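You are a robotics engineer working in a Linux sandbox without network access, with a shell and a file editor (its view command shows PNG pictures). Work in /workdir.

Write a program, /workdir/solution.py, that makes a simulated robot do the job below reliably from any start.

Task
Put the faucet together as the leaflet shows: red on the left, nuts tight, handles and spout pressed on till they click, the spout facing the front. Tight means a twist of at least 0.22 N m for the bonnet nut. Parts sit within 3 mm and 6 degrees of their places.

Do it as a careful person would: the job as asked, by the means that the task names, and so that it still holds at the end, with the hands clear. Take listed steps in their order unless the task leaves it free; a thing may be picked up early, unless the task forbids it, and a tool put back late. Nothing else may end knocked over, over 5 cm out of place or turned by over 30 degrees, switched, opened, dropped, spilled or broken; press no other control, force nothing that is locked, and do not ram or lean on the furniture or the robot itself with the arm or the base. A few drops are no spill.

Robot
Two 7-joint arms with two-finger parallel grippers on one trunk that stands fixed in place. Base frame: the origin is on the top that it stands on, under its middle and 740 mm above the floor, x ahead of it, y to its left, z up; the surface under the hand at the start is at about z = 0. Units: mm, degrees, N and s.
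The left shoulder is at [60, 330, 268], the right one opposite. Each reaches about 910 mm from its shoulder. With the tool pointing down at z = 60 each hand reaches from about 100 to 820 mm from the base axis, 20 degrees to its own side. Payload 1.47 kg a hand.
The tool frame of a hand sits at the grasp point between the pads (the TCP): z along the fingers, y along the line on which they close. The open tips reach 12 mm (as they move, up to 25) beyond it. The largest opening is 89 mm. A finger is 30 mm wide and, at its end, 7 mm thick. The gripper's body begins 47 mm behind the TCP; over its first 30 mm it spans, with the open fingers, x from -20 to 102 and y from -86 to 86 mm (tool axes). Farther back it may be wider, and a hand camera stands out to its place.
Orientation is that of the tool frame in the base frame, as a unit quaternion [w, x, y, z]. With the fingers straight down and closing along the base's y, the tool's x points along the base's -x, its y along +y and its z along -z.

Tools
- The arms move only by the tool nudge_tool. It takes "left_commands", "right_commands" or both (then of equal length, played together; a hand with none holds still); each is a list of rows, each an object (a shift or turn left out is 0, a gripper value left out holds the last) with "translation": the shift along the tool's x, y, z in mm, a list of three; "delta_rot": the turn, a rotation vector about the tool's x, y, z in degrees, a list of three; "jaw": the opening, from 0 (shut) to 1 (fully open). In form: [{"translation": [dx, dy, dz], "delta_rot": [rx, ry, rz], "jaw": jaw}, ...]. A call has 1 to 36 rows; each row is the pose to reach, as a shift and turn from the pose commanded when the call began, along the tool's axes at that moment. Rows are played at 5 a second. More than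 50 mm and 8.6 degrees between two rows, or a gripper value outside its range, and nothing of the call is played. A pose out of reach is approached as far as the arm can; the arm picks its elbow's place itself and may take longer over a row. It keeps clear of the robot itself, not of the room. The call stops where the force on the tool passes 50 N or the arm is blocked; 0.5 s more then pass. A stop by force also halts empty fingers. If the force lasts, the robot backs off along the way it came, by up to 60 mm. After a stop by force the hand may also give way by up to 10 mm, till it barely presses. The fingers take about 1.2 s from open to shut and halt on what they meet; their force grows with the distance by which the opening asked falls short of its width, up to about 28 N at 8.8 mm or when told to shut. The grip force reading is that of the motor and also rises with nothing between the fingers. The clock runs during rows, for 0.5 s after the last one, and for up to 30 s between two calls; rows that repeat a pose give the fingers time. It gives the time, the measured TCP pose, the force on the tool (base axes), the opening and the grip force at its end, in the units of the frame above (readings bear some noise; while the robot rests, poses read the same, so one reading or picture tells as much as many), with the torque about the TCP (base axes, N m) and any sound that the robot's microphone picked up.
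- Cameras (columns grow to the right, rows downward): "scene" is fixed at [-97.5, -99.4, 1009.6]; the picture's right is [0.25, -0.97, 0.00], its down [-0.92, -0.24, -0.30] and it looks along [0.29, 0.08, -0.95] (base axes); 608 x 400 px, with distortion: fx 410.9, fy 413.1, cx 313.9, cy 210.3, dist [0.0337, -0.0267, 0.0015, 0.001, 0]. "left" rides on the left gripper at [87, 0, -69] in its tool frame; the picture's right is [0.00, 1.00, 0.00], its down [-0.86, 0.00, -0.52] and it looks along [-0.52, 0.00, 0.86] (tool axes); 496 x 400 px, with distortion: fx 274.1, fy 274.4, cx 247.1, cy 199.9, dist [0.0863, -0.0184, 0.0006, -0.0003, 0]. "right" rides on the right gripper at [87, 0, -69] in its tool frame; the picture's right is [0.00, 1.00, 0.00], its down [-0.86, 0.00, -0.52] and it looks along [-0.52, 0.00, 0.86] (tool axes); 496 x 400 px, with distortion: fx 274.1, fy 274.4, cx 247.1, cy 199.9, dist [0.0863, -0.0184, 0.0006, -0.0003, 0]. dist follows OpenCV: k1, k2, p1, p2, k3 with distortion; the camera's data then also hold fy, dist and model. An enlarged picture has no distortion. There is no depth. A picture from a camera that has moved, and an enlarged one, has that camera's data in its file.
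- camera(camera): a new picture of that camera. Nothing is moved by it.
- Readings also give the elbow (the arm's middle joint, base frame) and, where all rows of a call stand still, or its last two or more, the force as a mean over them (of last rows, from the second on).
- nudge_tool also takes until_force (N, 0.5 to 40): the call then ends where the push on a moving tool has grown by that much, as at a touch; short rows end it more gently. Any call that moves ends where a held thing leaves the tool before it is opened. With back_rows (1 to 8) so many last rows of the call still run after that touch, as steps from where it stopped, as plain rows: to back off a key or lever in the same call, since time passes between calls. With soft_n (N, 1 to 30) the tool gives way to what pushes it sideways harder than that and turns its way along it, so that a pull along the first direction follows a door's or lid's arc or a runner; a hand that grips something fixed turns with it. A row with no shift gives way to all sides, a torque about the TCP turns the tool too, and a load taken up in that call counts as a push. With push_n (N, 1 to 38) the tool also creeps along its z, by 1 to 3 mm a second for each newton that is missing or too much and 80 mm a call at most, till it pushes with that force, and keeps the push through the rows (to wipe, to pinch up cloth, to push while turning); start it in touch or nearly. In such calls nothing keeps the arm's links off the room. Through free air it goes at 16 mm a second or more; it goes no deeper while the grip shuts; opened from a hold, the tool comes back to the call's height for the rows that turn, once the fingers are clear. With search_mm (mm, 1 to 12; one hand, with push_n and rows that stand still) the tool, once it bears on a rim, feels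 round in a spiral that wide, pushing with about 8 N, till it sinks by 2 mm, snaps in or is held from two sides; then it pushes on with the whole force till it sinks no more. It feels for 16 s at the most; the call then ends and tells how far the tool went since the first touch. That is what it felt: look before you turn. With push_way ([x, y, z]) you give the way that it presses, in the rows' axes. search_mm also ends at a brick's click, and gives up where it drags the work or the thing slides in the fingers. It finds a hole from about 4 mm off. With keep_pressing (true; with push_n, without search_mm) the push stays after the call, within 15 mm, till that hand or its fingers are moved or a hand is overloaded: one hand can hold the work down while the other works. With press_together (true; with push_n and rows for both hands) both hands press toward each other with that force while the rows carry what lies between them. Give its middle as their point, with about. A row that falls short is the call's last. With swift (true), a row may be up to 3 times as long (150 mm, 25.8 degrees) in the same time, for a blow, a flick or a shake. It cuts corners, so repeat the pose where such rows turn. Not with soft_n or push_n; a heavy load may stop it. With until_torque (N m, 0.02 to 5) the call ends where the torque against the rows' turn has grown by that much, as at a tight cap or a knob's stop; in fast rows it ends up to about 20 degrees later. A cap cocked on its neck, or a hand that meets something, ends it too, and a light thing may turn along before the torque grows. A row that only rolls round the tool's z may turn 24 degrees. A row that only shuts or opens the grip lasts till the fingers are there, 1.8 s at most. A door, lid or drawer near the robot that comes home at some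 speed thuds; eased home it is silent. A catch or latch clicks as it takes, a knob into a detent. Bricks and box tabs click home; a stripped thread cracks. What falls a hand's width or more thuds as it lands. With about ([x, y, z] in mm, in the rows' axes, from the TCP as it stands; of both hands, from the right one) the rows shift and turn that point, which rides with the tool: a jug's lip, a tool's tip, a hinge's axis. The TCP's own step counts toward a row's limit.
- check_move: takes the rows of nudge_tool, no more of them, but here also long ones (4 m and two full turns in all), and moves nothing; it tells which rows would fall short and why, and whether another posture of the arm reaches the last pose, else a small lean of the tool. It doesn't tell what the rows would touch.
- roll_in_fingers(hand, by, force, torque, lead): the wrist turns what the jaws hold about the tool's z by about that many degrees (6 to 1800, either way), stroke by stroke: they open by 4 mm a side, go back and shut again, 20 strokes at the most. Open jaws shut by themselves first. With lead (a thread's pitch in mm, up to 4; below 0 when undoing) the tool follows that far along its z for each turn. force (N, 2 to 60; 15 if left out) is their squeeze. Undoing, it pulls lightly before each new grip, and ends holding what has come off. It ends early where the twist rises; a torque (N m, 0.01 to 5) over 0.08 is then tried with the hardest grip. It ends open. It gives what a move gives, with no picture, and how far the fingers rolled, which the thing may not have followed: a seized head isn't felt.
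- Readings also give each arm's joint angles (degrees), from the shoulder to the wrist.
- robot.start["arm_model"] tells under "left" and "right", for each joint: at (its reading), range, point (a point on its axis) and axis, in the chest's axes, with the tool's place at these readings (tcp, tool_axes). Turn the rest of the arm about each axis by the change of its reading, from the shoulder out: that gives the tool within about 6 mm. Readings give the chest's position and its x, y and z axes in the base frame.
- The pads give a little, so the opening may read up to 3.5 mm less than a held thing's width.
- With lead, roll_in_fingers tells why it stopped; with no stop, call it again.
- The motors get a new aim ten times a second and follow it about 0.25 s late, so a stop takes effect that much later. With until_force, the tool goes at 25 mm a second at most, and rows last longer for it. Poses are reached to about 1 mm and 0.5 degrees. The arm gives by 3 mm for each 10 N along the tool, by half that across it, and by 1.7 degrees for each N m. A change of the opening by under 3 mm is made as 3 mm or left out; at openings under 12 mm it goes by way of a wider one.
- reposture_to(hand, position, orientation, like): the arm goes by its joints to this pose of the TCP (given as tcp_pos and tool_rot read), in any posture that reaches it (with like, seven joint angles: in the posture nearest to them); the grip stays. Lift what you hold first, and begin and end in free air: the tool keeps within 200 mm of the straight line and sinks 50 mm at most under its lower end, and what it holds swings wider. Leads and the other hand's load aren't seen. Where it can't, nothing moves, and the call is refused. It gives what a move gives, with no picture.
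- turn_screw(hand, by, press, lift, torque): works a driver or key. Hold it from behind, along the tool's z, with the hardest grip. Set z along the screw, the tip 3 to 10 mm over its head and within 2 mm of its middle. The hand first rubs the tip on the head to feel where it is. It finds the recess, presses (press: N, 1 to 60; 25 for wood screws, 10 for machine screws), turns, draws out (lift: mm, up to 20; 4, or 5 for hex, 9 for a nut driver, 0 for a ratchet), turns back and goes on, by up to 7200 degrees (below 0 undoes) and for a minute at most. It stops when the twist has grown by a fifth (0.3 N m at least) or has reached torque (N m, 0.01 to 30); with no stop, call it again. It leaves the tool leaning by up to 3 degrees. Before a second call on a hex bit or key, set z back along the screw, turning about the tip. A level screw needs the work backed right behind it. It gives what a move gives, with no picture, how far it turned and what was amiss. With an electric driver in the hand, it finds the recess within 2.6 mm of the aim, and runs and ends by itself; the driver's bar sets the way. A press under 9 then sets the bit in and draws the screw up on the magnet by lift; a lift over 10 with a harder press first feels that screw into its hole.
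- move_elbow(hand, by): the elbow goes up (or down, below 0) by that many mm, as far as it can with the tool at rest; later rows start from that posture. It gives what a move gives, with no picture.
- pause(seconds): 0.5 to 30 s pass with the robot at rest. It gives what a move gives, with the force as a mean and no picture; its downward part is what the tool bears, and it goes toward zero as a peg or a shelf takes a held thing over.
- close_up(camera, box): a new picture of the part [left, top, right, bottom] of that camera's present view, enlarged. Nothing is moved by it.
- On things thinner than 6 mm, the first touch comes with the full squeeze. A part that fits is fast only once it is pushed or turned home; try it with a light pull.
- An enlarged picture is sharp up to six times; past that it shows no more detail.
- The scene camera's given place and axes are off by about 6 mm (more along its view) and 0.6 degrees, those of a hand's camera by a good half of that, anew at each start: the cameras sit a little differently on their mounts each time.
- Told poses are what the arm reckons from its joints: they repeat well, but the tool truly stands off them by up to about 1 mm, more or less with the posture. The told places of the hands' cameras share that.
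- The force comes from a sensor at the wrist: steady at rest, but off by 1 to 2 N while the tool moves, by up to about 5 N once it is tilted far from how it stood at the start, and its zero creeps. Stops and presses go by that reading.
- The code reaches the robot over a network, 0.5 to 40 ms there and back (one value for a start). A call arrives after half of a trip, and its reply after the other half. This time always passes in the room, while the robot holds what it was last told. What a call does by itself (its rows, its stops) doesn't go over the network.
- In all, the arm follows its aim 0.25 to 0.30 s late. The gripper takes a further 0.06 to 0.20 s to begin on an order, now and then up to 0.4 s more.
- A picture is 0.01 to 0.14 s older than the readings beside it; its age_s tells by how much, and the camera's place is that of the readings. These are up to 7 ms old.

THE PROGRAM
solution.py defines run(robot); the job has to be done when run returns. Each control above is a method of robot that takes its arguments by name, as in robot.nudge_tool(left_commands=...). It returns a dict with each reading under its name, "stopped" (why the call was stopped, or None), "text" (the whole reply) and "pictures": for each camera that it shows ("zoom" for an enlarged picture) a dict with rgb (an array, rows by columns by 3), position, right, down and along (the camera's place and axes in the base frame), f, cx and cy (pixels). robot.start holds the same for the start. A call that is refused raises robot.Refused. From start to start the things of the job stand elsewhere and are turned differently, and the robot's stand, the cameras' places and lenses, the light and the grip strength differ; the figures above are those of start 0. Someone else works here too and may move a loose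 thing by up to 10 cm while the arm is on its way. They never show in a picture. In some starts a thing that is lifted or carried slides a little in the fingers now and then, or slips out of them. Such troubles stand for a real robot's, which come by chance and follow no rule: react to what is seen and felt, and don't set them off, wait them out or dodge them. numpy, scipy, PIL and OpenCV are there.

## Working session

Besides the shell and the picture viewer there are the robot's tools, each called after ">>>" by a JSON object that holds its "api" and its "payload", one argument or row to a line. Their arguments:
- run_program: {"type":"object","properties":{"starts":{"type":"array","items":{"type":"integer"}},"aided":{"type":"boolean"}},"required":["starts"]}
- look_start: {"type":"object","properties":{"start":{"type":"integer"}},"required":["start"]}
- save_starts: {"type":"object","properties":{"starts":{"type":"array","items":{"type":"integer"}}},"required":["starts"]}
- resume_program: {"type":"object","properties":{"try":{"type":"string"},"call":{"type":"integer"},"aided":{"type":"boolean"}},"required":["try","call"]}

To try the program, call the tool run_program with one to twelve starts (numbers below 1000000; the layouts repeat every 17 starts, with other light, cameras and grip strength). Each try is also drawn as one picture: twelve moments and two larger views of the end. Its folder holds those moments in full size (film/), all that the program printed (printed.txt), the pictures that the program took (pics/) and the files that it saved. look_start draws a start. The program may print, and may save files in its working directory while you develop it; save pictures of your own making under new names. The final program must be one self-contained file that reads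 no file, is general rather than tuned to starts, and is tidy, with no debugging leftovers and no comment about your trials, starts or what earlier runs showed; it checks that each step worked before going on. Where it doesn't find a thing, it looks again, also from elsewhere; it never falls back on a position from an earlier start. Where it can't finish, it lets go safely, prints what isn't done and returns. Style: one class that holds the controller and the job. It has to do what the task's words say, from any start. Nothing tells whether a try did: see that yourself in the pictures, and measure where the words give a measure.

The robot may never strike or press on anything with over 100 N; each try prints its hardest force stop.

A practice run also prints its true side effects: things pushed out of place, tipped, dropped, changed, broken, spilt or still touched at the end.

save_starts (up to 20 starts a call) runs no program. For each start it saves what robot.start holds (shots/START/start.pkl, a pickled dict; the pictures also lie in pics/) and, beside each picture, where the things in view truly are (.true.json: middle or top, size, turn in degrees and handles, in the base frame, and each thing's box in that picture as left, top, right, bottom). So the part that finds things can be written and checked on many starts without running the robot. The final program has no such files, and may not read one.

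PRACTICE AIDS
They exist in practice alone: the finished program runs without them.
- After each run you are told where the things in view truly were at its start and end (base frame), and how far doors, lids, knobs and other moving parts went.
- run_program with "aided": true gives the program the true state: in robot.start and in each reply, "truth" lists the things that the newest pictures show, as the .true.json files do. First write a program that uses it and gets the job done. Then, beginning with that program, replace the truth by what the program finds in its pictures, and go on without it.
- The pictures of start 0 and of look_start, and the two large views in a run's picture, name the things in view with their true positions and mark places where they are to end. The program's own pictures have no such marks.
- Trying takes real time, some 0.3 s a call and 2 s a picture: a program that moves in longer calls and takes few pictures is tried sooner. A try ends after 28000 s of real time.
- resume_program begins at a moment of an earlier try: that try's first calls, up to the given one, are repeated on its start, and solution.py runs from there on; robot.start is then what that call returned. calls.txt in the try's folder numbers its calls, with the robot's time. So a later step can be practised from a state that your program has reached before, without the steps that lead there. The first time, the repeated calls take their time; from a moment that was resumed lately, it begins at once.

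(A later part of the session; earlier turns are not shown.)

```bash
cd /workdir && cat src/c_see.py src/d_find.py
```

```text
    # ------------------------------------------------------------ pictures

    @staticmethod
    def told_pose(picture):
        pose = shift(*picture["position"])
        axes = np.transpose([picture["right"], picture["down"], picture["along"]])
        pose[:3, :3] = Rotation.from_matrix(axes).as_matrix()
        return pose

    def shoot(self, points=None, margin=0.0):
        """An undistorted picture from the working hand: of these points, or of all that it sees."""
        hand, first = self.hand, self.robot.start["pictures"][self.hand]
        size = np.array(first["rgb"].shape[1::-1], float)
        middle, half = size / 2, size / 2
        if points is not None:
            whole = Record(hand=hand, pose=self.tool() @ self.mount[hand], f=first["f"],
                           centre=np.array([first["cx"], first["cy"]]))
            pixels, depth = self.project(whole, np.reshape(points, (-1, 3)))
            reach = np.ptp(pixels, axis=0) / 2 + margin * first["f"] / depth.mean()
            half = size * np.clip((reach / size).max(), 1 / 12, 1 / 2)
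            middle = np.clip((pixels.min(0) + pixels.max(0)) / 2, half, size - half)
        corners = [int(round(value)) for value in np.r_[middle - half, middle + half]]
        picture = self.robot.close_up(camera=hand, box=corners)["pictures"]["zoom"]
        return Record(hand=hand, pose=self.told_pose(picture), f=picture["f"],
                      centre=np.array([picture["cx"], picture["cy"]]), rgb=np.asarray(picture["rgb"], np.uint8),
                      tool=self.tool(), opening=self.opening(), layers={})

    def eye(self, shot):
        """Where the camera truly was, by its calibration."""
        lens = self.lens[shot.hand]
        return shot.pose @ shift(*lens[:3]) @ turn(*lens[3:6])

    def project(self, shot, points):
        local = carry(inv(self.eye(shot)), points)
        depth = np.maximum(local[..., 2], 1.0)
        return local[..., :2] / depth[..., None] * shot.f * (1 + self.lens[shot.hand][6]) + shot.centre, depth

    def point_at(self, shot, pixels, z):
        """Where the rays through pixels meet a height."""
        flat = (np.asarray(pixels, float) - shot.centre) / (shot.f * (1 + self.lens[shot.hand][6]))
        eye = self.eye(shot)
        rays = np.concatenate([flat, np.ones_like(flat[..., :1])], -1) @ eye[:3, :3].T
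        return place_of(eye) + rays * (z - eye[2, 3]) / np.minimum(rays[..., 2:], -1e-3)

    def layer(self, shot, name):
        """A picture made from a shot: a colour's mask, or by a number the grain at that blur."""
        if name not in shot.layers:
            if isinstance(name, str):
                shot.layers.update(self.colours(shot.rgb))
            else:
                shot.layers[name] = self.grain(shot.rgb, name)
        return shot.layers[name]

    @staticmethod
    def colours(rgb):
        """Masks of the colours that matter. The green mat tells the picture's cast and brightness."""
        smooth = cv2.GaussianBlur(rgb.astype(np.float32), (0, 0), 0.7)
        greenest = smooth[smooth[..., 1] > 1.05 * smooth[..., ::2].max(2) + 2]
        cast = np.sqrt(greenest[:, 2].mean() / greenest[:, 0].mean() / 1.05) if len(greenest) > 10000 else 1
        red, green, _ = cv2.split(even := smooth * np.float32([cast, 1, 1 / cast]) / 255)
        hue, strength, light = cv2.split(cv2.cvtColor(even, cv2.COLOR_RGB2HSV))
        green = (hue > 90) & (hue < 180) & ((strength > 0.14) | (green - red > 0.04))
        level = np.median(light[green]) if green.mean() > 0.05 else 0.4
        dark = light < 0.45 * level
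        yellow = (hue > 22) & (hue < 68)
        masks = {"red": ((hue < 12) | (hue > 335)) & (strength > np.interp(light, (0.2, 0.8), (0.4, 0.15))),
                 "blue": (hue > 205) & (hue < 245) & (strength > np.interp(light, (0.2, 0.8), (0.4, 0.2))),
                 "brass": yellow & (hue > 33) & (strength > np.interp(light, (0.45, 0.95), (0.55, 0.3))),
                 "wood": yellow & (strength > 0.12) & (strength < 0.5) & (light > level),
                 "white": (strength < 0.22) & (light > 0.9 * level) & ~green}
        masks = {name: mask & (light > 0.1) for name, mask in masks.items()}
        masks.update(mat=green & ~dark, odd=~green | dark, plain=~green & (strength < 0.4), dark=light < 0.7 * level)
        return {"smooth": smooth, **{name: mask.astype(np.float32) for name, mask in masks.items()}}

    @staticmethod
    def grain(rgb, blur):
        """Which way the edges run at each pixel, as the cosine and sine of twice their normal's angle."""
        smooth = cv2.GaussianBlur(np.sqrt(rgb.astype(np.float32) + 8), (0, 0), blur)
        dx, dy = (cv2.Sobel(smooth, -1, *way, scale=blur / 8) for way in ((1, 0), (0, 1)))
        xx, yy, xy = ((a * b).sum(2) for a, b in ((dx, dx), (dy, dy), (dx, dy)))
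        return np.dstack([xx - yy, 2 * xy]) / (xx + yy + 0.05)[..., None]

    @staticmethod
    def sample(picture, pixels):
        """A picture's values at rows of pixels; 0 outside it."""
        return cv2.remap(picture, np.clip(pixels, -9, 9999).astype(np.float32), None, cv2.INTER_LINEAR)

    # ------------------------------------------------------------ models in pictures

    def in_sight(self, shot, shape, pose, points, screens):
        """Which points of a model are hidden neither by itself, by other things nor by the fingers."""
        if not hasattr(shot, "fingers"):
            shot.fingers = Record(shape=make_shape(boxes=finger_boxes(shot.opening)[:6] + [PALM]), pose=shot.tool)
        points = carry(pose, points)
        rays = place_of(self.eye(shot)) - points
        steps = np.minimum(np.geomspace(3, 220, 32) - 2.3, norm(rays, axis=1)[:, None])
        trail = points[:, None] + unit(rays)[:, None] * steps[..., None]
        hidden = np.zeros(trail.shape[:2], bool)
        for thing, skin in [(Record(shape=shape, pose=pose), -0.25), (shot.fingers, 0.5)] + [(s, -0.25) for s in screens]:
            near = norm(trail - carry(thing.pose, thing.shape.middle), axis=2) < thing.shape.radius
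            hidden[near] |= distance(thing.shape, thing.pose, trail[near]) < skin
        return ~hidden.any(1)

    def outline(self, shot, shape, pose, screens):
        """The model's points that lie on an edge in this shot, and the edges' normals in the picture."""
        middle, axis, radius = shape.spine[:, :3], shape.spine[:, 3:6], shape.spine[:, 6:]
        across = np.cross(axis, carry(inv(pose), place_of(self.eye(shot))) - middle)
        lean = np.minimum(radius / np.maximum(norm(across, axis=1, keepdims=True), 1e-6), 1)
        side, front = unit(across) * np.sqrt(1 - lean ** 2), np.cross(unit(across), axis) * lean
        points = np.vstack([shape.edge_points, middle + radius * (front + side), middle + radius * (front - side)])
        ways = np.vstack([shape.edge_ways, axis, axis])
        pixels, depth = self.project(shot, carry(pose, points))
        runs = self.project(shot, carry(pose, points + 0.1 * ways))[0] - pixels
        keep = self.in_sight(shot, shape, pose, points, screens) & (norm(runs, axis=1) * depth > 0.025 * shot.f)
        return points[keep], unit(runs[keep])[:, ::-1] * (1, -1)

    def likeness(self, shot, shape, pose, offsets, blur, screens=(), open_hole=False):
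        """How well the model agrees with a shot in edges and colours, from 0 to 1, at each offset.

        An offset is a shift, or a shift and a small turn about the model's middle.
        """
        def values(name, points):
            moved = carry(pose, points) + offsets[:, None, :3]
            if offsets.shape[1] > 3:
                moved += np.cross(np.radians(offsets[:, None, 3:]), (points - shape.middle) @ pose[:3, :3].T)
            return self.sample(self.layer(shot, name), self.project(shot, moved)[0])

        scores, shares = [], []
        points, normals = self.outline(shot, shape, pose, screens)
        if len(points):
            scale = shot.f / self.project(shot, carry(pose, shape.middle))[1]
            doubled = np.c_[normals[:, 0] ** 2 - normals[:, 1] ** 2, 2 * normals[:, 0] * normals[:, 1]]
            found = values(max(1, int(round(blur * scale))), points)
            scores.append((found * doubled).sum((1, 2)) / max(len(points), 20))
        marks = dict(shape.marks)
        if open_hole and hasattr(shape, "hole"):
            marks["dark"] = circle(*shape.hole, step=3)[0]
        for colour, points in marks.items():
            points = points[self.in_sight(shot, shape, pose, points, screens)]
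            if len(points) > 3:
                shares.append(values(colour, points).mean(1))
        if shares:
            scores.append((np.mean(shares, 0) + np.min(shares, 0)) / 2)
        if not scores:
            return np.zeros(len(offsets))
        return np.prod(np.maximum(scores, 0), 0) ** (1 / len(scores))

    def search(self, shots, shape, poses, offsets, blur, **options):
        """The best of these poses, each moved by each offset: (likeness, pose)."""
        best = (-1.0, None)
        for pose in poses:
            scores = np.mean([self.likeness(shot, shape, pose, offsets, blur, **options) for shot in shots], 0)
            if scores.max() > best[0]:
                best = (scores.max(), shift(*offsets[scores.argmax()]) @ pose)
        return best

    def polish(self, shots, shape, pose, screens):
        """Climbs to the likeliest pose nearby with ever finer samples, past stray edges that would hold a fit."""
        dice, spread = np.random.default_rng(0), 9 * np.eye(6)
        for blur in (1.6, 1.3, 1.0, 0.8, 0.6, 0.5, 0.4):
            middle, skin = carry(pose, shape.middle), carry(pose, shape.skin)
            samples = dice.multivariate_normal(np.zeros(6), spread, 900)
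            moves = samples * np.repeat([1, np.degrees(1.5 / shape.radius)], 3)
            scores = np.mean([self.likeness(shot, shape, pose, moves, blur, screens) for shot in shots], 0)
            heights = skin[:, 2] + moves[:, 2:3] + np.cross(np.radians(moves[:, None, 3:]), skin - middle)[..., 2]
            best = (scores + 0.02 * np.minimum(heights.min(1) + 1, 0)).argsort()[-40:]
            move = moves[best].mean(0)
            pose = shift(*middle + move[:3]) @ turn(*move[3:]) @ shift(*-middle) @ pose
            spread = samples[best].T @ samples[best] / len(best)
        return pose

    def match(self, shot, shape, pose, reach, screens):
        """Pairs the outline with the picture's edges within a reach: (points, pixels, normals)."""
        points, normals = self.outline(shot, shape, pose, screens)
        pixels, depth = self.project(shot, carry(pose, points))
        if not len(points):
            return points, pixels, normals
        reach = max(2.0, np.ceil(reach * shot.f / depth.mean()))
        steps = span(-reach - 1, reach + 1, 0.5)
        across = self.sample(self.layer(shot, "smooth"), pixels[:, None] + steps[:, None] * normals[:, None])
        rise, steps = norm(across[:, 2:] - across[:, :-2], axis=2), steps[2:-2]
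        before, here, after = rise[:, :-2], rise[:, 1:-1], rise[:, 2:]
        peaks = np.where((here >= before) & (here > after) & (here > 4), np.sqrt(here), 0)
        at = np.arange(len(points)), (peaks * np.exp(-0.7 * (steps / reach) ** 2)).argmax(1)
        offset = steps[at[1]] + 0.25 * (before - after)[at] / np.minimum((before - 2 * here + after)[at], -1e-3)
        inside = ((pixels > reach + 2) & (pixels < np.array(shot.rgb.shape[1::-1]) - reach - 3)).all(1)
        keep = inside & (peaks[at] > 0)
        return points[keep], (pixels + offset[:, None] * normals)[keep], normals[keep]

    def misfit(self, shots, pairs, pose, slack):
        """Distances in pixels between outline and edges, scaled so that stray ones count little."""
        off = np.concatenate([((self.project(shot, carry(pose, points))[0] - pixels) * normals).sum(1)
                              for shot, (points, pixels, normals) in zip(shots, pairs)])
        return 0.7 * slack * np.sign(off) * np.sqrt(np.log1p((off / slack) ** 2))

    def fit(self, shots, shape, pose, doubt, frame=None, screens=(), reaches=(2.0, 1.0, 0.5)):
        """Fits the model's outline to the edges. Doubt: how far it may shift and turn in a frame."""
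        frame = shift(*place_of(pose)) if frame is None else frame
        local = inv(frame) @ pose

        def moved(x):
            return frame @ shift(*(x * doubt)[:3]) @ turn(*(x * doubt)[3:]) @ local

        x = np.zeros(6)
        for reach in reaches:
            pairs = [self.match(shot, shape, moved(x), reach, screens) for shot in shots]
            x = least_squares(lambda x: np.r_[self.misfit(shots, pairs, moved(x), 1.2 * reach), x], x, max_nfev=12).x
        return moved(x)

    # ------------------------------------------------------------ finding things

    @staticmethod
    def view_of(point, away, yaw, lean):
        """The tool pose from which the camera has a point well in its picture."""
        sight = CAMERA_IN_TOOL + away * carry(turn(y=-18), UP)
        return shift(*point) @ turn(z=yaw) @ turn(y=lean) @ DOWN @ shift(*-sight)

    def look_from(self, x, y, lean):
        point = np.array([x, y * SIDE[self.hand], 0])
        self.travel(self.view_of(point, 490, 180 + 0.4 * bearing(point - self.shoulder(self.hand)), lean), FULL_OPENING)

    def blobs(self, shot, mask, z, least, most):
        """Places at a height of the patches over the bench whose area lies between two limits."""
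        _, _, facts, middles = cv2.connectedComponentsWithStats(mask.astype(np.uint8))
        points = self.point_at(shot, middles[1:], z)
        areas = facts[1:, cv2.CC_STAT_AREA] * (self.project(shot, points)[1] / shot.f) ** 2
        return points[(areas > least) & (areas < most) & (abs(points[:, 0] - 350) < 380) & (abs(points[:, 1]) < 800)]

    def unexplained(self, shot, colour):
        """A colour's mask over the bench, less the fingers and the pieces of known things that may show it."""
        mask = np.zeros(shot.rgb.shape[:2], np.float32)
        bench = cv2.findNonZero(cv2.erode(self.layer(shot, "mat"), np.ones((9, 9))))
        if bench is not None:
            mask = cv2.fillConvexPoly(mask, cv2.convexHull(bench), 1) * self.layer(shot, colour)
        pieces = [carry(shot.tool, box_skin(pose, half + 2, 20)) for pose, half in finger_boxes(shot.opening)]
        for thing in self.things():
            first = len(thing.shape.boxes) if colour in getattr(thing.shape, "sets_off", ()) else 0
            pieces += [carry(thing.pose, piece) for piece in thing.shape.pieces[first:]]
        for piece in pieces:
            pixels, depth = self.project(shot, piece)
            if (depth > 25).sum() > 2:
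                hull = cv2.convexHull(np.round(pixels[depth > 25]).astype(np.int32))
                cv2.polylines(cv2.fillConvexPoly(mask, hull, 0), [hull], True, 0, 5)
        return cv2.morphologyEx(mask, cv2.MORPH_OPEN, np.ones((3, 3)))

    def spots(self, shots, colour, heights, size, least):
        """Free places over the bench at which the shots show a patch of a colour, the plainest first."""
        points = grid(span(-30, 730, 4), span(-800, 800, 4), heights).reshape(401, -1, 3)
        votes, views = 0, 0
        for shot in shots:
            mask, pixels = self.unexplained(shot, colour), self.project(shot, points)[0]
            votes += self.sample(cv2.GaussianBlur(mask, (0, 0), size * shot.f / shot.pose[2, 3]), pixels)
            views += self.sample(np.ones_like(mask), pixels)
        votes = votes / np.maximum(views, min(len(shots), 3))
        points, votes, found = points[votes > least], votes[votes > least], []
        for thing in self.things():
            votes[distance(thing.shape, thing.pose, points) < 4] = 0
        while votes.any():
            found.append(points[votes.argmax()])
            votes[norm((points - found[-1])[:, :2], axis=1) < 30] = 0
        return found

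    def find_body(self):
        """Finds the faucet body by its red and blue dots."""
        for station in STATIONS:
            self.look_from(*station)
            shot = self.shoot()
            dots = product(*(self.blobs(shot, self.layer(shot, colour), z, 30, 250) for colour, (_, _, z) in DOTS.items()))
            poses = [shift(*red) @ turn(z=bearing(red - blue) - 90) @ inv(shift(*DOTS["red"]))
                     for red, blue in dots if abs(norm(red - blue) - 2 * HOT[1]) < 8]
            score, pose = self.search([shot], BODY, poses, square(3, 1), 1.0)
            if score > 0.5:
                return pose
        raise RuntimeError("the faucet body is not in sight")

    def calibrate(self):
        """Fits the working hand's camera, and the body's place for that hand, to views from all round."""
        hand, rough, shots, pairs = self.hand, self.find_body(), [], []
        self.body.pose = rough
        ahead = 180 + bearing(place_of(rough) - self.shoulder(hand))
        for yaw, x, y, z in CALIBRATION_VIEWS:
            self.travel(shift(*place_of(rough)) @ turn(z=ahead + yaw) @ shift(x, y, z) @ DOWN)
            shot = self.shoot(carry(rough, BODY.edge_points), 14)
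            seen = self.search([shot], BODY, [rough], square(14, 1), 1.0)[1]
            shots.append(shot)
            pairs.append(self.match(shot, BODY, self.fit([shot], BODY, seen, np.array([5, 5, 8, 1, 1, 2])), 0.5, ()))

        def body(x):
            self.lens[hand] = x[:7] * LENS_DOUBT
            return rough @ shift(x[7], x[8]) @ turn(z=x[9])

        x = np.zeros(10)
        for slack in (40.0, 2.0, 0.6):
            x = least_squares(lambda x: np.r_[self.misfit(shots, pairs, body(x), slack), x[:7]], x).x
            pairs = [self.match(shot, BODY, body(x), 0.5, ()) for shot in shots]
        if self.search(shots, BODY, [body(x)], grid(), 0.3)[0] < 0.6:
            raise RuntimeError("the views of the faucet body don't agree")
        self.body.pose = self.body_seen_by[hand] = body(x)

    def find_leaflet(self):
        """The leaflet stands behind the faucet body, where the hands must keep clear of it."""
        x, y, _ = place_of(self.body.pose)
        shots = []
        for aside in (-120, 120):
            self.look_from(x + 170, y * SIDE[self.hand] + aside, 36)
            shots.append(self.shoot())
        poses = [shift(x + 200, y) @ turn(z=yaw) for yaw in range(-24, 25, 4)]
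        pose = self.search(shots, LEAFLET, poses, grid(span(-130, 200, 8), span(-350, 350, 20)), 1.0)[1]
        poses = [pose @ turn(z=yaw) for yaw in range(-4, 5)]
        self.leaflet.pose = self.search(shots, LEAFLET, poses, grid(span(-12, 12, 2), span(-30, 30, 3)), 1.0)[1]

    def find_block(self, shot):
        wood = cv2.morphologyEx(self.layer(shot, "wood"), cv2.MORPH_OPEN, np.ones((5, 5)))
        for x, y, _ in self.blobs(shot, cv2.morphologyEx(wood, cv2.MORPH_CLOSE, np.ones((25, 25))), 28, 14000, 40000):
            poses = [shift(x, y) @ turn(z=yaw) for yaw in range(0, 360, 3)]
            pose = self.fit([shot], BLOCK, self.search([shot], BLOCK, poses, square(30, 3), 3.0)[1], STANDING)
            score, pose = self.search([shot], BLOCK, [pose, pose @ turn(z=180)], grid(), 1.0)
            if score > 0.65:
                self.block.pose = pose

    def missing(self):
        return [part for part in self.parts if part.pose is None]

    def locate(self, shots, part, pose, reach=0.0, doubt=STANDING):
        """Searches round a pose for a part and fits it there: (likeness, pose)."""
        screens = self.things(but=[part, self.stands])
        yaws = {0: [0], 90: range(-45, 45, 9), 360: range(-8, 9, 4)}[part.shape.period] if reach else [0]
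        options = {"screens": screens, "open_hole": not part.placed and upright(pose)}
        poses = [shift(*place_of(pose)) @ turn(z=yaw) @ shift(*-place_of(pose)) @ pose for yaw in yaws]
        pose = self.search(shots, part.shape, poses, square(reach, 1.5), 1.0, **options)[1]
        doubt = doubt * (1, 1, 1, 1, 1, bool(part.shape.period) or not upright(pose))
        pose = self.fit(shots, part.shape, pose, doubt, screens=screens)
        return self.search(shots, part.shape, [pose], grid(), 0.5, **options)

    def is_free(self, part, pose):
        """Whether a part could be at this pose without lying inside something else."""
        cones = part.shape.cones
        cores = carry(pose, cones[:, :3] + cones[:, 3:6] * cones[:, 6:7] / 2)
        return self.clearance(cores, self.things(but=[part]), 0) > -2

    def identify(self, spot):
        """Takes a close look at a spot and notes the missing part that stands there."""
        shot = self.shoot(spot, 55)
        kinds = {id(part.shape): part for part in sorted(self.parts[-3::-1], key=lambda part: part.pose is None)}
        score, pose, part = max((self.locate([shot], part, shift(*spot[:2]), 24) + (part,) for part in kinds.values()),
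                                key=lambda found: found[0])
        if score > 0.66 and part.pose is None and self.is_free(part, pose):
            part.pose = pose

    def lean_in_hole(self, shots, part, pose):
        """Fits a part that leans in a hole, given its upright pose there: (likeness, pose)."""
        hole, screens = pose @ shift(z=11), self.things(but=[part, self.stands])
        yaws = grid(zs=span(-12, 12, 1.5) if part.shape.period else (0,))
        most = 3 if part.shape.period else 6
        for leans, blur in ((square(most, 1.2), 1.2), (yaws, 1.0), (square(0.8, 0.4), 0.5)):
            poses = [about(hole, turn(*lean)) @ pose for lean in leans]
            pose = self.search(shots, part.shape, poses, square(0.5, 0.5), blur, screens=screens)[1]
        pose = self.fit(shots, part.shape, pose, LEANING, hole, screens, (1.0, 0.5))
        return self.search(shots, part.shape, [pose], grid(), 0.5, screens=screens)

    def find_in_block(self, part, shot):
        pose = self.block.pose @ part.stand
        if self.frames(shot, carry(pose, part.shape.skin)):
            score, pose = self.lean_in_hole([self.shoot(carry(pose, part.shape.skin), 15)], part, pose)
            part.pose = pose if score > 0.5 else None

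    def frames(self, shot, points):
        """Whether all these points lie inside a shot."""
        pixels = self.project(shot, points)[0]
        return (pixels > 0).all() and (pixels < shot.rgb.shape[1::-1]).all()

    def glance(self):
        """A wide shot. It forgets loose things that have left their places, and notes those that stand in it."""
        shot = self.shoot()
        for thing in [self.block] + [part for part in self.parts if not part.placed]:
            if thing.pose is not None:
                pixels = self.project(shot, carry(thing.pose, thing.shape.skin[None]))[0]
                if self.sample(self.layer(shot, "mat"), pixels).mean() > 0.93:
                    thing.pose = None
        if self.missing():
            self.find_block(shot)
        for part in (self.spout, self.rod):
            if part.pose is None and self.block.pose is not None:
                self.find_in_block(part, shot)
        for spot in self.spots([shot], "odd", [20], 8, 0.3)[:14]:
            if any(part.pose is None for part in self.parts[:-2]) and self.frames(shot, spot + square(25, 50)):
                self.identify(spot)
        return shot

    def circle_round(self, point, away, sides=(-120, 0, 120)):
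        """Takes a hand to slanting views of a point from several sides, and yields at each."""
        def views(hand, side):
            back = 180 + bearing(point - self.shoulder(hand))
            for around, slant in ((side, 28), (side - 35, 28), (side + 35, 28), (side, 12), (side / 3, 42)):
                tip = about(shift(*point) @ turn(z=back + around), turn(y=slant))
                poses = {yaw: tip @ self.view_of(point, away, back + yaw, 18) for yaw in range(-120, 121, 30)}
                for yaw in sorted(poses, key=lambda yaw: lean_of(poses[yaw]) + 0.2 * abs(yaw)):
                    if self.room(poses[yaw], FULL_OPENING, self.things()) > 25 and self.reaches(hand, poses[yaw]):
                        yield poses[yaw]

        self.use(max(HANDS, key=lambda hand: (sum(len(list(islice(views(hand, side), 6))) for side in sides),
                                              hand == self.hand)))
        for side in sides:
            for view in islice(filter(self.can_travel, views(self.hand, side)), 1):
                self.travel(view, FULL_OPENING)
                yield

    def fallen_pose(self, shots, part, spot):
        """The likeliest pose of a fallen part whose key piece is near a spot: (likeness, pose)."""
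        shape, (_, key_z) = part.shape, part.shape.key
        core, screens = getattr(shape, "stem", shape), self.things(but=[part, self.stands])
        reach = 15 if shape.radius < 45 else 9
        offsets = grid(span(-reach, reach, 3), span(-reach, reach, 3), span(0, 24, 3))
        found = []
        for tilt, spin in product(shape.rests, range(0, 90, 15) if shape.period == 90 else [0]):
            yaws = range(0, 360, 15 if shape.radius < 45 else 8) if tilt % 180 else [0]
            lying = turn(y=tilt) @ turn(z=spin) @ shift(z=-key_z)
            z = max(spot[2] - 18, -carry(lying, core.skin)[:, 2].min())
            poses = [shift(spot[0], spot[1], z) @ turn(z=yaw) @ lying for yaw in yaws]
            found.append(self.search(shots, core, poses, offsets, 1.5))
        best = (0.0, None)
        for _, pose in sorted(found, key=lambda each: -each[0])[:3]:
            if core is not shape:
                pose = self.polish(shots, core, pose, screens)
                rolls = [pose @ turn(z=roll) for roll in range(0, 360, 3)]
                rolls = [roll for roll in rolls if (roll @ NOZZLE)[2, 3] > -5]
                pose = self.search(shots, shape, rolls or [pose], grid(*[span(-3, 3, 1.5)] * 3), 1.5)[1]
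            pose = self.polish(shots, shape, pose, screens)
            best = max(best, self.locate(shots, part, pose, doubt=FALLEN), key=lambda each: each[0])
        return best

    def examine(self, part, spot):
        """Looks at a spot from three sides, and notes the part if it rests there in any way."""
        size = part.shape.radius * (1 if part.shape.radius < 45 else 1.5) + 20
        shots = [self.shoot(spot, size) for _ in self.circle_round(spot, 330)]
        score, pose = self.fallen_pose(shots, part, spot) if len(shots) > 1 else (0, None)
        part.pose = pose if score > 0.45 and self.is_free(part, pose) else None

    def find_fallen(self, shots):
        """Examines the places where the wide shots hint at a missing part."""
        for part in self.missing():
            for spot in self.spots(shots, part.shape.key[0], span(8, 72, 8), 7 if part.shape.radius < 45 else 3, 0.25)[:3]:
                if part.pose is None:
                    self.examine(part, spot)

    def look_round(self, stations):
        shots = []
        for station in stations:
            self.look_from(*station)
            shots.append(self.glance())
        return shots

    def seek(self, part):
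        """Finds a part again: first round the place where it was, then all over the bench."""
        part.pose = None
        shots = [self.glance() for _ in self.circle_round(part.near * (1, 1, 0), 420)]
        if part.pose is not None and part.stand is None:
            self.examine(part, carry(part.pose, part.shape.key[1] * UP))
        self.find_fallen(shots)
        for hand in sorted(HANDS, key=lambda hand: hand != self.hand):
            if part.pose is None:
                self.use(hand)
                self.find_fallen(self.look_round(STATIONS))
        if part.pose is None:
            raise RuntimeError("it is not in sight")

    def survey(self):
        """Calibrates both cameras and looks over the bench."""
        for hand in HANDS:
            self.hand = hand
            self.go(shift(z=max(0, 360 - self.tool()[2, 3])) @ self.tool(), 40)
        shots = []
        for hand in HANDS:
            self.use(hand)
            self.calibrate()
            if self.leaflet.pose is None:
                self.find_leaflet()
            shots += self.look_round(STATIONS[:4])
        self.find_fallen(shots)
```

```bash
cd /workdir && cat src/e_plan.py src/f_job.py
```

```text
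    # ------------------------------------------------------------ choosing a grasp

    @staticmethod
    def resting(part):
        """A part's pose as it is taken: plumb on its foot, well inside the play of its hole, or as it lies."""
        axis = part.pose[:3, 2]
        if upright(part.pose):
            righting = unit(np.cross(axis, UP)) * angle_between(axis, UP) * (1 if part.stand is None else 0.5)
            return about(shift(*carry(part.pose, 12 * UP)), turn(*righting)) @ part.pose
        if part.shape.period:
            return part.pose
        return shift(*place_of(part.pose)) @ turn(z=bearing(axis)) @ turn(y=angle_between(axis, UP))

    @staticmethod
    def upright_grasps(shape, lean):
        """(Tool pose in the part's frame, width). A leaning tool holds with the low corner of its pads."""
        x, tip, width = shape.grip
        return [(shift(x, 0, tip + 0.12 * lean) @ turn(z=yaw) @ turn(y=angle)
                 @ shift(-8 * np.sign(angle), 0, tip_reach(width)) @ DOWN, width)
                for yaw in range(0, 360, shape.period or 15) for angle in {lean, -lean}]

    def fallen_grasps(self, part):
        """(Tool pose in the part's frame, width), with the pads square to a piece of the part."""
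        pose = self.resting(part)
        frames = [(hold @ turn(y=lean), width) for hold, width in part.shape.holds if abs((pose @ hold)[2, 1]) < 0.6
                  for lean in range(0, 360, 10)]
        return [(frame @ shift(corner, 0, tip_reach(width) - depth) @ DOWN, width) for frame, width in frames
                if (pose @ frame)[2, 2] > 0.5 for corner, depth in product((-8, 0, 8), (12, 6.5, 3.5, 2))]

    @staticmethod
    def off_the_mat(tools, width):
        """Which tool poses lean within bounds and keep the finger tips and the camera over the mat."""
        corners = np.vstack([grid((-15, 15), (-width / 2 - 10, width / 2 + 10), tip_reach(width)), (120, 0, -60)])
        return ((tools[..., 2, :3] @ corners.T).min(-1) + tools[..., 2, 3] > 1.2) & (tools[..., 2, 2] < -0.53)

    @staticmethod
    def weakness(shape, grasp, width):
        """How poorly a grasp holds: by little of the pads, or far from the part's middle."""
        pads = carry(grasp, grid(span(-14, 14, 4), 0, tip_reach(width) - span(1, 22, 3)))
        bite = (distance(shape, np.eye(4), pads) < -0.2 * min(width, 20)).sum()
        return 60 / (1 + bite) + 0.05 * norm(carry(grasp, 14 * UP) - shape.middle)

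    def stance(self, hand, tool, width, things):
        """How awkward it is to take or let go at a tool pose, and the opening for it; None if it can't be done."""
        if self.room(tool, width, things) < 1:
            return None
        for gap in (22, 14, 7):
            room = min(self.room(shift(z=up) @ tool @ shift(z=-back), width + gap, things)
                       for up, back in ((0, 0), (15, 0), (35, 0), (70, 0), (0, 50)))
            if room > gap / 7:
                if not all(self.reaches(hand, shift(z=up) @ tool) for up in (0, 80)):
                    return None
                angles = self.posture(hand, tool)[0]
                cost = (22 - gap) / 2 + max(0, 8 - room) + (angles[6] / 90) ** 2 + ((angles[3] - 122) / 40) ** 4
                return Record(cost=cost + (lean_of(tool) / 15) ** 2, opening=width + gap)
        return None

    def plans(self, part, grasps, goals, drops=(0,)):
        """Ways to take a part and leave it at one of these poses, the firm and easy ones first."""
        things, pose = self.things(but=[part]), self.resting(part)
        goals, itself = np.reshape(goals, (-1, 4, 4)), [Record(shape=part.shape, pose=pose)]
        grasps = [(self.weakness(part.shape, grasp, width), grasp, width) for grasp, width in grasps
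                  if self.off_the_mat(pose @ grasp, width) and self.off_the_mat(goals @ grasp, width).any()]
        grasps.sort(key=lambda each: each[0] + (lean_of(pose @ each[1]) / 25) ** 2)
        picks = (Record(hand=hand, grasp=grasp, width=width, take=take, cost=weakness + take.cost + (hand != self.hand))
                 for weakness, grasp, width in grasps
                 if min(self.room(shift(z=up) @ pose @ grasp, width + gap, itself) for up, gap in ((0, 3), (20, 14))) > 0.5
                 for hand in HANDS if (take := self.stance(hand, pose @ grasp, width, things)))
        while some := sorted(islice(picks, 96), key=lambda pick: pick.cost):
            for first in range(0, len(some), 8):
                plans = [Record(**vars(pick), leave=leave, goal=goal, drop=drop)
                         for pick, drop in product(some[first:first + 8], drops)
                         for leave, goal in self.endings(pick, goals, drop, things)[:2]]
                yield from sorted(plans, key=lambda plan: plan.cost + plan.leave.cost + plan.drop)

    def endings(self, pick, goals, drop, things):
        """(Stance, goal) of the goals at which a part can be left from a grasp, the easiest first.

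        A part that is laid down is best stood up later if its top points toward the robot.
        """
        ways = []
        for goal in goals[self.off_the_mat(goals @ pick.grasp, pick.width)]:
            leave = self.stance(pick.hand, shift(z=drop) @ goal @ pick.grasp, pick.width, things)
            if leave:
                leave.cost += 10 * goal[:3, 2] @ self.from_trunk(place_of(goal))
                ways.append((leave, goal))
        return sorted(ways, key=lambda way: way[0].cost)

    def choose(self, part, plans):
        """The first plan that has a clear way and that the robot itself finds in reach, with a margin; else None."""
        for plan in islice(plans, 30):
            self.use(plan.hand)
            take, leave = self.resting(part) @ plan.grasp, shift(z=plan.drop) @ plan.goal @ plan.grasp
            take = shift(*-8 * self.from_trunk(place_of(take))) @ take
            there = self.route(self.aim[self.hand], take, plan.take.opening)
            on = self.route(take, leave, plan.width, carry(inv(plan.grasp), part.shape.skin),
                            self.posture(self.hand, take)[0][6])
            if there and on and self.allowed(there + on[:4]) and self.allowed(there + on):
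                return plan
        return None

    def plan_to_seat(self, part):
        seats = [self.body.pose @ part.seat @ turn(z=yaw) for yaw in range(0, 360, part.shape.period or 15)]
        drops = (0, 13) if part.shape is COLLAR else (0,)
        for lean in (0, 14, 26, 38):
            plan = self.choose(part, self.plans(part, self.upright_grasps(part.shape, lean), seats, drops))
            if plan:
                return plan
        self.shove(part)
        raise RuntimeError("it stood where neither hand could take it")

    def shoves(self, part):
        """(Hand, start, end) of level strokes that would push a part, or one end of it, to where it has more room."""
        things, itself = self.things(but=[part]), [Record(shape=part.shape, pose=part.pose)]
        skin, spine = carry(part.pose, part.shape.skin), carry(part.pose, part.shape.spine[:, :3])
        spots = [np.r_[spot[:2], max(skin[:, 2].min(), 0) + 3] for spot in (skin.mean(0), spine[0], spine[-1])]
        ways = circle(1, 0, step=0.26)[0]
        rooms = np.array([[self.clearance(skin + by * way, things, 80) for by in (0, 10, 35, 70)] for way in ways])
        ways = [ways[k] for k in np.argsort(-rooms.sum(1)) if rooms[k].min() > min(rooms[k, 0], 6) - 2]
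        for lean, way, spot in product((0, 25, 45), ways, spots):
            for toward, yaw in product(range(0, 360, 45 if lean else 360), range(0, 360, 90)):
                tool = turn(*lean * carry(turn(z=toward), way)) @ turn(z=bearing(way) + yaw) @ DOWN
                tips = carry(tool, self.hand_skin(0))
                tool = shift(*spot - tips[tips[:, 2] < tips[:, 2].min() + 0.5].mean(0)) @ tool
                poses = [shift(*by * way) @ tool for by in span(40, 0, 8)]
                while self.room(poses[-1], 0, things) > 3 > self.room(poses[-1], 0, itself):
                    poses.append(shift(*-5 * way) @ poses[-1])
                lifts = [pose @ shift(z=-up) for pose in (poses[-1], poses[0]) for up in (0, 30, 70)]
                if all(self.room(pose, 0, things) > 3 for pose in lifts + poses):
                    yield from ((hand, poses[-1], poses[0]) for hand in HANDS
                                if all(self.reaches(hand, pose) for pose in lifts))

    def free_spots(self, part):
        """Some roomy places on the mat, handy to an arm and not far from a part."""
        spots = grid(span(220, 480, 20), span(-640, 640, 20))
        room = np.min([distance(thing.shape, thing.pose, spots + 15 * UP) for thing in self.things(but=[part])], 0)
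        out = np.min([norm((spots - self.shoulder(hand))[:, :2], axis=1) for hand in HANDS], 0)
        merit = np.minimum(room - part.shape.radius, 80) - 0.08 * norm(spots - part.near, axis=1) - 0.15 * abs(out - 400)
        for _ in range(3):
            if room[merit.argmax()] > part.shape.radius:
                yield spots[merit.argmax()]
            merit[norm(spots - spots[merit.argmax()], axis=1) < 150] = -np.inf

    def rests_for(self, part, tilt):
        """Poses in which a part can be put by: upright, or on its side at this tilt."""
        if part.stand is not None and not tilt:
            yaws = range(0, 360, 20) if self.block.pose is not None else ()
            poses = [self.block.pose @ part.stand @ turn(z=yaw) for yaw in yaws]
            others = self.things(but=[part, self.block])
            return [pose for pose in poses if self.clearance(carry(pose, part.shape.skin), others, 45) >= 45]
        spins = {0: range(0, 360, 15), 90: range(45, 360, 90), 360: (90, 270)}[part.shape.period] if tilt else [0]
        lying = [turn(y=tilt) @ turn(z=spin) @ shift(*-part.shape.middle) for spin in spins]
        height = -carry(lying[0], part.shape.skin)[:, 2].min()
        return [shift(*spot + height * UP) @ turn(z=yaw) @ pose
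                for spot in self.free_spots(part) for yaw in range(0, 360, 36) for pose in lying]

    # ------------------------------------------------------------ taking and leaving

    def look_again(self, part):
        """Measures a part's pose from just above it."""
        before, part.near = part.pose, carry(part.pose, part.shape.middle)
        wide, close = self.glance(), self.shoot(carry(before, part.shape.skin), 12)
        if part.stand is not None and self.block.pose is not None and upright(before) and before[2, 3] < 20:
            yaws = [self.block.pose @ turn(z=yaw) for yaw in span(-6, 6, 1.5)]
            self.block.pose = self.fit([wide], BLOCK, self.search([wide], BLOCK, yaws, square(15, 1.5), 1.5)[1], STANDING)
            score, pose = self.lean_in_hole([close], part, self.block.pose @ part.stand)
        else:
            score, pose = self.locate([close], part, before, 6)
        if score < (0.55 if upright(before) else 0.35):
            part.pose = None if part.pose is before else part.pose
            raise RuntimeError("it is no longer where it was")
        part.pose = pose

    def take(self, part, plan):
        """Comes down gently round a part and grips it."""
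        self.travel(shift(z=45) @ self.resting(part) @ plan.grasp, FULL_OPENING)
        self.look_again(part)
        tool = self.resting(part) @ plan.grasp
        if self.room(tool, plan.take.opening, self.things(but=[part])) < 0:
            raise RuntimeError("something has come in the way of the hand")
        self.jaws(plan.take.opening)
        self.go(shift(z=45) @ tool)
        self.come_down(tool)
        self.jaws(0)
        self.held = Record(part=part, pose=inv(plan.grasp), width=plan.width)
        self.check_hold()
        if upright(part.pose):
            self.look_at_grip()

    def come_down(self, tool):
        """Lowers the empty hand to a pose, and lifts it again if it meets anything."""
        start = self.aim[self.hand]
        if self.line(tool, 5, until_force=6)["short"] and self.tool()[2, 3] > tool[2, 3] + 2:
            self.go(start)
            raise RuntimeError("the hand met something on its way down")

    def holds(self):
        return self.held is not None and abs(self.opening() - self.held.width) < 4

    def check_hold(self):
        if not self.holds():
            raise RuntimeError("it is not in the fingers")
        self.held.part.near = carry(self.tool() @ self.held.pose, self.held.part.shape.middle)

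    def held_shots(self):
        """Pictures of the held part: all of it and, of a long one, its key piece."""
        self.check_hold()
        shape, pose = self.held.part.shape, self.tool() @ self.held.pose
        shots = [self.shoot(carry(pose, shape.skin), 8)]
        return shots + ([self.shoot(carry(pose, shape.key[1] * UP), 24)] if shape.radius > 45 else [])

    def look_at_grip(self):
        """Measures how a part sits between the pads while it still stands on its foot."""
        part, tool, shots = self.held.part, self.tool(), self.held_shots()
        pose = tool @ self.held.pose
        pose[2, 3] = part.pose[2, 3]
        foot = shift(*carry(pose, 12 * UP) - place_of(tool)) @ tool
        slide, lean = (2, 0) if part.stand is None else (0.5, 4.5)
        poses = [about(foot, turn(y=angle)) @ pose for angle in span(-lean, lean, 0.3)]
        screens = self.things(but=[self.stands])
        pose = self.search(shots, part.shape, poses, square(slide, 0.5), 0.4, screens=screens)[1]
        doubt = np.array([slide, slide, 0, 0.1 * lean, lean, 0])
        self.held.pose = inv(tool) @ self.fit(shots, part.shape, pose, doubt, foot, screens, (1.0, 0.5))

    def look_in_hand(self):
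        """Measures how the carried part sits between the pads, where it may have slid or swung."""
        shape, tool, shots = self.held.part.shape, self.tool(), self.held_shots()
        pose, pads, screens = tool @ self.held.pose, tool @ shift(z=14), self.things(but=[self.stands])
        swings = [about(pads, turn(y=angle)) @ pose for angle in span(-12, 12, 120 / shape.radius)]
        slides = grid(span(-7, 7, 1), (0,), span(-3, 10, 1)) @ tool[:3, :3].T
        slid = self.search(shots, shape, swings, slides, 0.6, screens=screens)[1]
        plumb = upright(self.held.part.pose)
        doubt = np.array([3, 0.3, 1, 0.5, 5, bool(shape.period)] if plumb else [3, 0.3, 3, 2, 5, 2])
        guesses = [pose] + [self.fit(shots, shape, start, doubt, pads, screens) for start in (pose, slid)]
        scores = [self.search(shots, shape, [guess], grid(), 0.25, screens=screens)[0] for guess in guesses]
        self.scores = scores, [inv(tool) @ g for g in guesses]
        self.held.pose = inv(tool) @ guesses[np.argmax(np.add(scores, (0.03, 0.05, 0)))]

    def sink(self, tool, step=0.6):
        """Sinks slowly to a pose, or till something is touched. Tells how far the tool stays over it."""
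        self.line(shift(z=-1.5) @ tool, step, until_force=2.5)
        self.check_hold()
        return self.tool()[2, 3] - tool[2, 3]

    def push(self, lowest, force):
        """Pushes down step by step and gives way to the sides, to a height, a force or a click. Tells if it clicked."""
        for _ in range(60):
            load = self.force() - self.unloaded
            if load[2] > force or self.tool()[2, 3] < lowest:
                break
            if "snap" in self.play([shift(*0.12 * load[:2], -1.2) @ self.aim[self.hand]] * 3)["text"]:
                return True
        return False

    def look_at_goal(self, goal, base):
        """The held part's goal on a base as seen from just above, which makes up for the errors of this posture."""
        part, tool, top = self.held.part, self.tool(), base.shape.skin[:, 2].max()
        guides = [base] + [under for under in self.parts[:4] if under.done and norm((under.pose - goal)[:2, 3]) < 10]
        shot = self.shoot(grid(goal[0, 3], goal[1, 3], (top - 6, top + 34)), 22)
        screens = self.things(but=[self.stands]) + [Record(shape=part.shape, pose=tool @ self.held.pose)]
        offsets = square(2.4, 0.15) if base is self.body else square(5, 0.25)
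        scores = sum(self.likeness(shot, guide.shape, guide.pose, offsets, 0.3, screens) for guide in guides)
        return shift(*offsets[(scores - 0.06 * (norm(offsets, axis=1) / offsets.max()) ** 2).argmax()]) @ goal

    def feel_way_in(self, goal, entry):
        """Lowers the held part to a goal; where it meets a rim, it tries a little to each side."""
        height, level, probes = entry + 1, np.inf, [np.zeros(3)]
        while probes:
            probe = probes.pop(0)
            tool = shift(*probe) @ goal @ inv(self.held.pose)
            self.go(shift(z=height + 2.5) @ tool, 10)
            height = self.sink(tool)
            if 1.0 < height < self.held.part.shape.snug:
                self.push(tool[2, 3] - 3, 22)
                self.ease()
                self.look_in_hand()
                height = (self.tool() @ self.held.pose - goal)[2, 3]
            if height < self.held.part.shape.slack:
                return
            if height < level - 3:
                level, goal, probes = height, shift(*probe / 2) @ goal, list(PROBES)
            if len(probes) % 3 == 0:
                self.look_in_hand()
        raise RuntimeError("it doesn't go onto its seat")

    def let_go(self, pose, opening):
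        """Opens the hand on a part that now rests at this pose, and draws the hand off it."""
        part, self.held = self.held.part, None
        part.pose = pose
        self.ease()
        self.jaws(opening)
        back = self.tool() @ shift(z=-50)
        rise = carry(pose, part.shape.skin)[:, 2].max() + 20 - carry(back, self.hand_skin(opening))[:, 2].min()
        self.glide(self.straight(self.tool(), back, 8) + self.straight(back, shift(z=max(rise, 0)) @ back, 15))

    def leave(self, plan, base):
        """Carries the held part to its goal, on a base or else on the mat, and lets go of it there."""
        part = self.held.part
        way = self.resting(part)[:3, 2] if upright(part.pose) else UP
        self.go(shift(*way * (part.shape.entry + 6)) @ self.tool(), 6)
        self.check_hold()
        self.travel(shift(z=part.shape.entry + 50) @ plan.goal @ inv(self.held.pose))
        self.look_in_hand()
        self.unloaded = self.force()
        if base:
            self.feel_way_in(shift(z=plan.drop) @ self.look_at_goal(plan.goal, base), part.shape.entry - plan.drop)
        else:
            self.go(shift(z=20) @ plan.goal @ inv(self.held.pose), 10)
            self.sink(shift(z=-2) @ plan.goal @ inv(self.held.pose))
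        self.let_go(plan.goal, plan.leave.opening)

    def put_by(self, plan):
        part = self.held.part
        in_hole = part.stand is not None and upright(plan.goal)
        self.leave(plan, self.block if in_hole else None)
        if in_hole:
            part.stand = inv(self.block.pose) @ plan.goal

    def ease(self):
        """Takes the load off the hand, so that nothing springs when it opens or lifts."""
        for _ in range(4):
            load = self.force() - self.unloaded
            if norm(load) < 3:
                break
            self.play([shift(*load * (0.12, 0.12, 0.22)) @ self.aim[self.hand]] * 2)

    def stand_up(self, part, most):
        """Sets a fallen part upright, or, if that is more awkward than a limit, first lays it down more handily."""
        grasps = self.fallen_grasps(part)
        for tilt, limit in ((0, most), (part.shape.side, np.inf), (0, np.inf)):
            plans = islice(self.plans(part, grasps, self.rests_for(part, tilt)), 60)
            plan = self.choose(part, (plan for plan in plans if plan.cost < limit))
            if plan:
                self.take(part, plan)
                return self.put_by(plan)
        self.shove(part)

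    def shove(self, part):
        """Pushes a part that can't be gripped toward the open, with the shut finger tips."""
        for hand, start, end in islice(self.shoves(part), 40):
            self.use(hand)
            above = start @ shift(z=-70)
            way = self.way_to(above)
            if way and self.allowed(way) and self.allowed(way + [start, end]):
                self.travel(above)
                self.jaws(0)
                self.come_down(start)
                self.line(end, 3, until_force=8)
                part.near, part.pose = carry(self.tool(), tip_reach(0) * UP), None
                back = shift(*3 * unit(place_of(start - end))) @ self.tool()
                return self.glide([back] + self.straight(back, back @ shift(z=-70), 10))
        raise RuntimeError("neither hand can get at it")

    # ------------------------------------------------------------ the steps

    def measure(self, part, home):
        """Looks at a fitted part from two sides and notes its pose."""
        middle, skin = carry(home, part.shape.middle), carry(home, part.shape.skin)
        shots = [self.shoot(skin, 8) for _ in self.circle_round(middle, 300, (-110, 110))]
        if part.stand is not None:
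            score, pose = self.lean_in_hole(shots, part, home)
        else:
            screens = self.things(but=[part, self.stands])
            yaws = [home @ turn(z=yaw) for yaw in (range(-20, 21, 4) if part.shape.period else [0])]
            pose = self.search(shots, part.shape, yaws, grid(zs=span(-6, 22, 1)), 0.6, screens=screens)[1]
            score, pose = self.locate(shots, part, pose, doubt=np.array([1, 1, 3, 0, 0, 5]))
        part.pose = pose if score > 0.45 else None

    def check_seat(self, part, lower=0.0, most_turn=5.0):
        """Raises unless a part sits at its place. One that is still loose is then put on anew."""
        home = self.body.pose @ part.seat @ shift(z=-lower)
        self.measure(part, home)
        if part.pose is not None:
            off = inv(home) @ part.pose
            if norm(place_of(off)) < 2.6 and abs(turn_of(off)[2]) < most_turn:
                part.pose = home
                return
        part.placed = part.clicked or part.turned > 0
        part.pose = home if part.placed else part.pose
        raise RuntimeError("it doesn't sit at its place")

    def over(self, part, x, tip, opening, sweep=0):
        """An upright tool pose on a fitted part, with room for the hand to turn on by a sweep; else None."""
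        spot, things = self.body.pose @ part.seat @ shift(x, 0, tip + tip_reach(opening)), self.things(but=[part])
        tools = [spot @ turn(z=yaw) @ DOWN for yaw in range(0, 360, 15)]
        for tool in sorted(tools, key=lambda tool: abs(self.posture(self.hand, tool @ turn(z=sweep / 2))[0][6])):
            turned = [tool @ turn(z=angle) for angle in span(0, sweep, 15)]
            if all(self.clearance(carry(pose, HAND_BODY), things) > 12 and self.reaches(self.hand, pose) for pose in turned):
                return tool
        return None

    def tighten(self, part):
        """Runs a bonnet nut down, stroke by stroke, till the wrist feels the twist that is asked."""
        tool, sweep = next(((tool, sweep) for sweep in (180, 120, 60)
                            if (tool := self.over(part, 0, 4, 34, sweep)) is not None), (None, 0))
        if tool is None:
            raise RuntimeError("the hand has no room to turn")
        self.travel(shift(z=45) @ tool, 46)
        self.come_down(shift(z=-part.turned * PITCH / 360) @ tool)
        while part.turned < 2200:
            reply = self.robot.roll_in_fingers(hand=self.hand, by=sweep, lead=PITCH, torque=TIGHT)
            self.state.update(reply)
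            self.aim[self.hand] = self.tool()
            part.turned += reply["fingers rolled"]
            if "rose to the torque" in reply["text"]:
                self.go(shift(z=45) @ self.tool(), 10)
                return
            self.go(shift(z=-min(part.turned * PITCH / 360, 5)) @ tool @ turn(z=sweep / 2))
            self.go(shift(z=-min(part.turned * PITCH / 360, 5)) @ tool)
        raise RuntimeError("it doesn't get tight")

    def press_home(self, part):
        """Presses on a part with the shut finger tips, harder and harder, till it clicks."""
        tool = self.over(part, part.shape.grip[0], part.shape.skin[:, 2].max(), 0)
        if tool is None:
            raise RuntimeError("the hand has no room to press")
        self.travel(shift(z=25) @ tool)
        self.jaws(0)
        self.go(shift(z=10) @ tool)
        self.unloaded = self.force()
        touch = self.line(shift(z=-4) @ tool, 1.5, until_force=4)
        part.clicked = "snap" in touch["text"] or self.push(tool[2, 3] - 8, 41)
        self.ease()
        self.go(shift(z=25) @ self.aim[self.hand], 8)
        if not part.clicked:
            raise RuntimeError("it didn't click")

    def install(self, part):
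        if not part.placed:
            self.make_ready(part)
            plan = self.plan_to_seat(part)
            self.take(part, plan)
            self.leave(plan, self.body)
            part.placed = True
        if part.shape is NUT:
            self.tighten(part)
        elif part.shape.period and not part.clicked:
            self.check_seat(part, most_turn=3.0)
            self.press_home(part)
        self.check_seat(part, THREAD if part.shape is NUT else 0)
        part.done = True

    def make_ready(self, part):
        """Sees to it that a part is known and stands upright."""
        for most in (35, 45, 60, np.inf, np.inf):
            if part.pose is None:
                self.seek(part)
            part.near = carry(part.pose, part.shape.middle)
            if upright(part.pose):
                return
            self.stand_up(part, most)
            part.pose = None
        raise RuntimeError("it doesn't stay upright")

    def recover(self):
        """After a step went wrong: puts down what is held and lifts the hand clear."""
        if self.held and not self.holds():
            self.held.part.pose, width, self.held = None, self.held.width, None
            self.jaws(max(width, self.opening()) + 7)
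        lift = shift(z=np.clip(240 - self.tool()[2, 3], 0, 60)) @ self.tool()
        if self.line(lift, 6)["short"]:
            self.go(shift(*30 * self.from_trunk(place_of(lift))) @ lift, 6)
        if self.held:
            part, pick = self.held.part, Record(hand=self.hand, grasp=inv(self.held.pose), width=self.held.width)
            for goals in (self.rests_for(part, 0), self.rests_for(part, part.shape.side), part.pose):
                for leave, goal in self.endings(pick, np.reshape(goals, (-1, 4, 4)), 0, self.things()):
                    return self.put_by(Record(goal=goal, drop=0, leave=leave))
            raise RuntimeError("there is no place to put it down")

    def attempt(self, step, thing):
        """Does a step on a thing, anew from what is then seen and felt if it goes wrong. Tells if it worked."""
        for failures in range(8):
            try:
                if failures:
                    self.recover()
                step(thing)
                return True
            except (RuntimeError, self.robot.Refused) as trouble:
                print(f"{thing.name}: {trouble}")
        return False

    def run(self):
        self.survey()
        for part in (self.spout, self.rod):
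            assert self.attempt(self.make_ready, part)
        for part in self.parts:
            assert self.attempt(self.install, part)
        self.park()


def run(robot):
    FaucetJob(robot).run()
```

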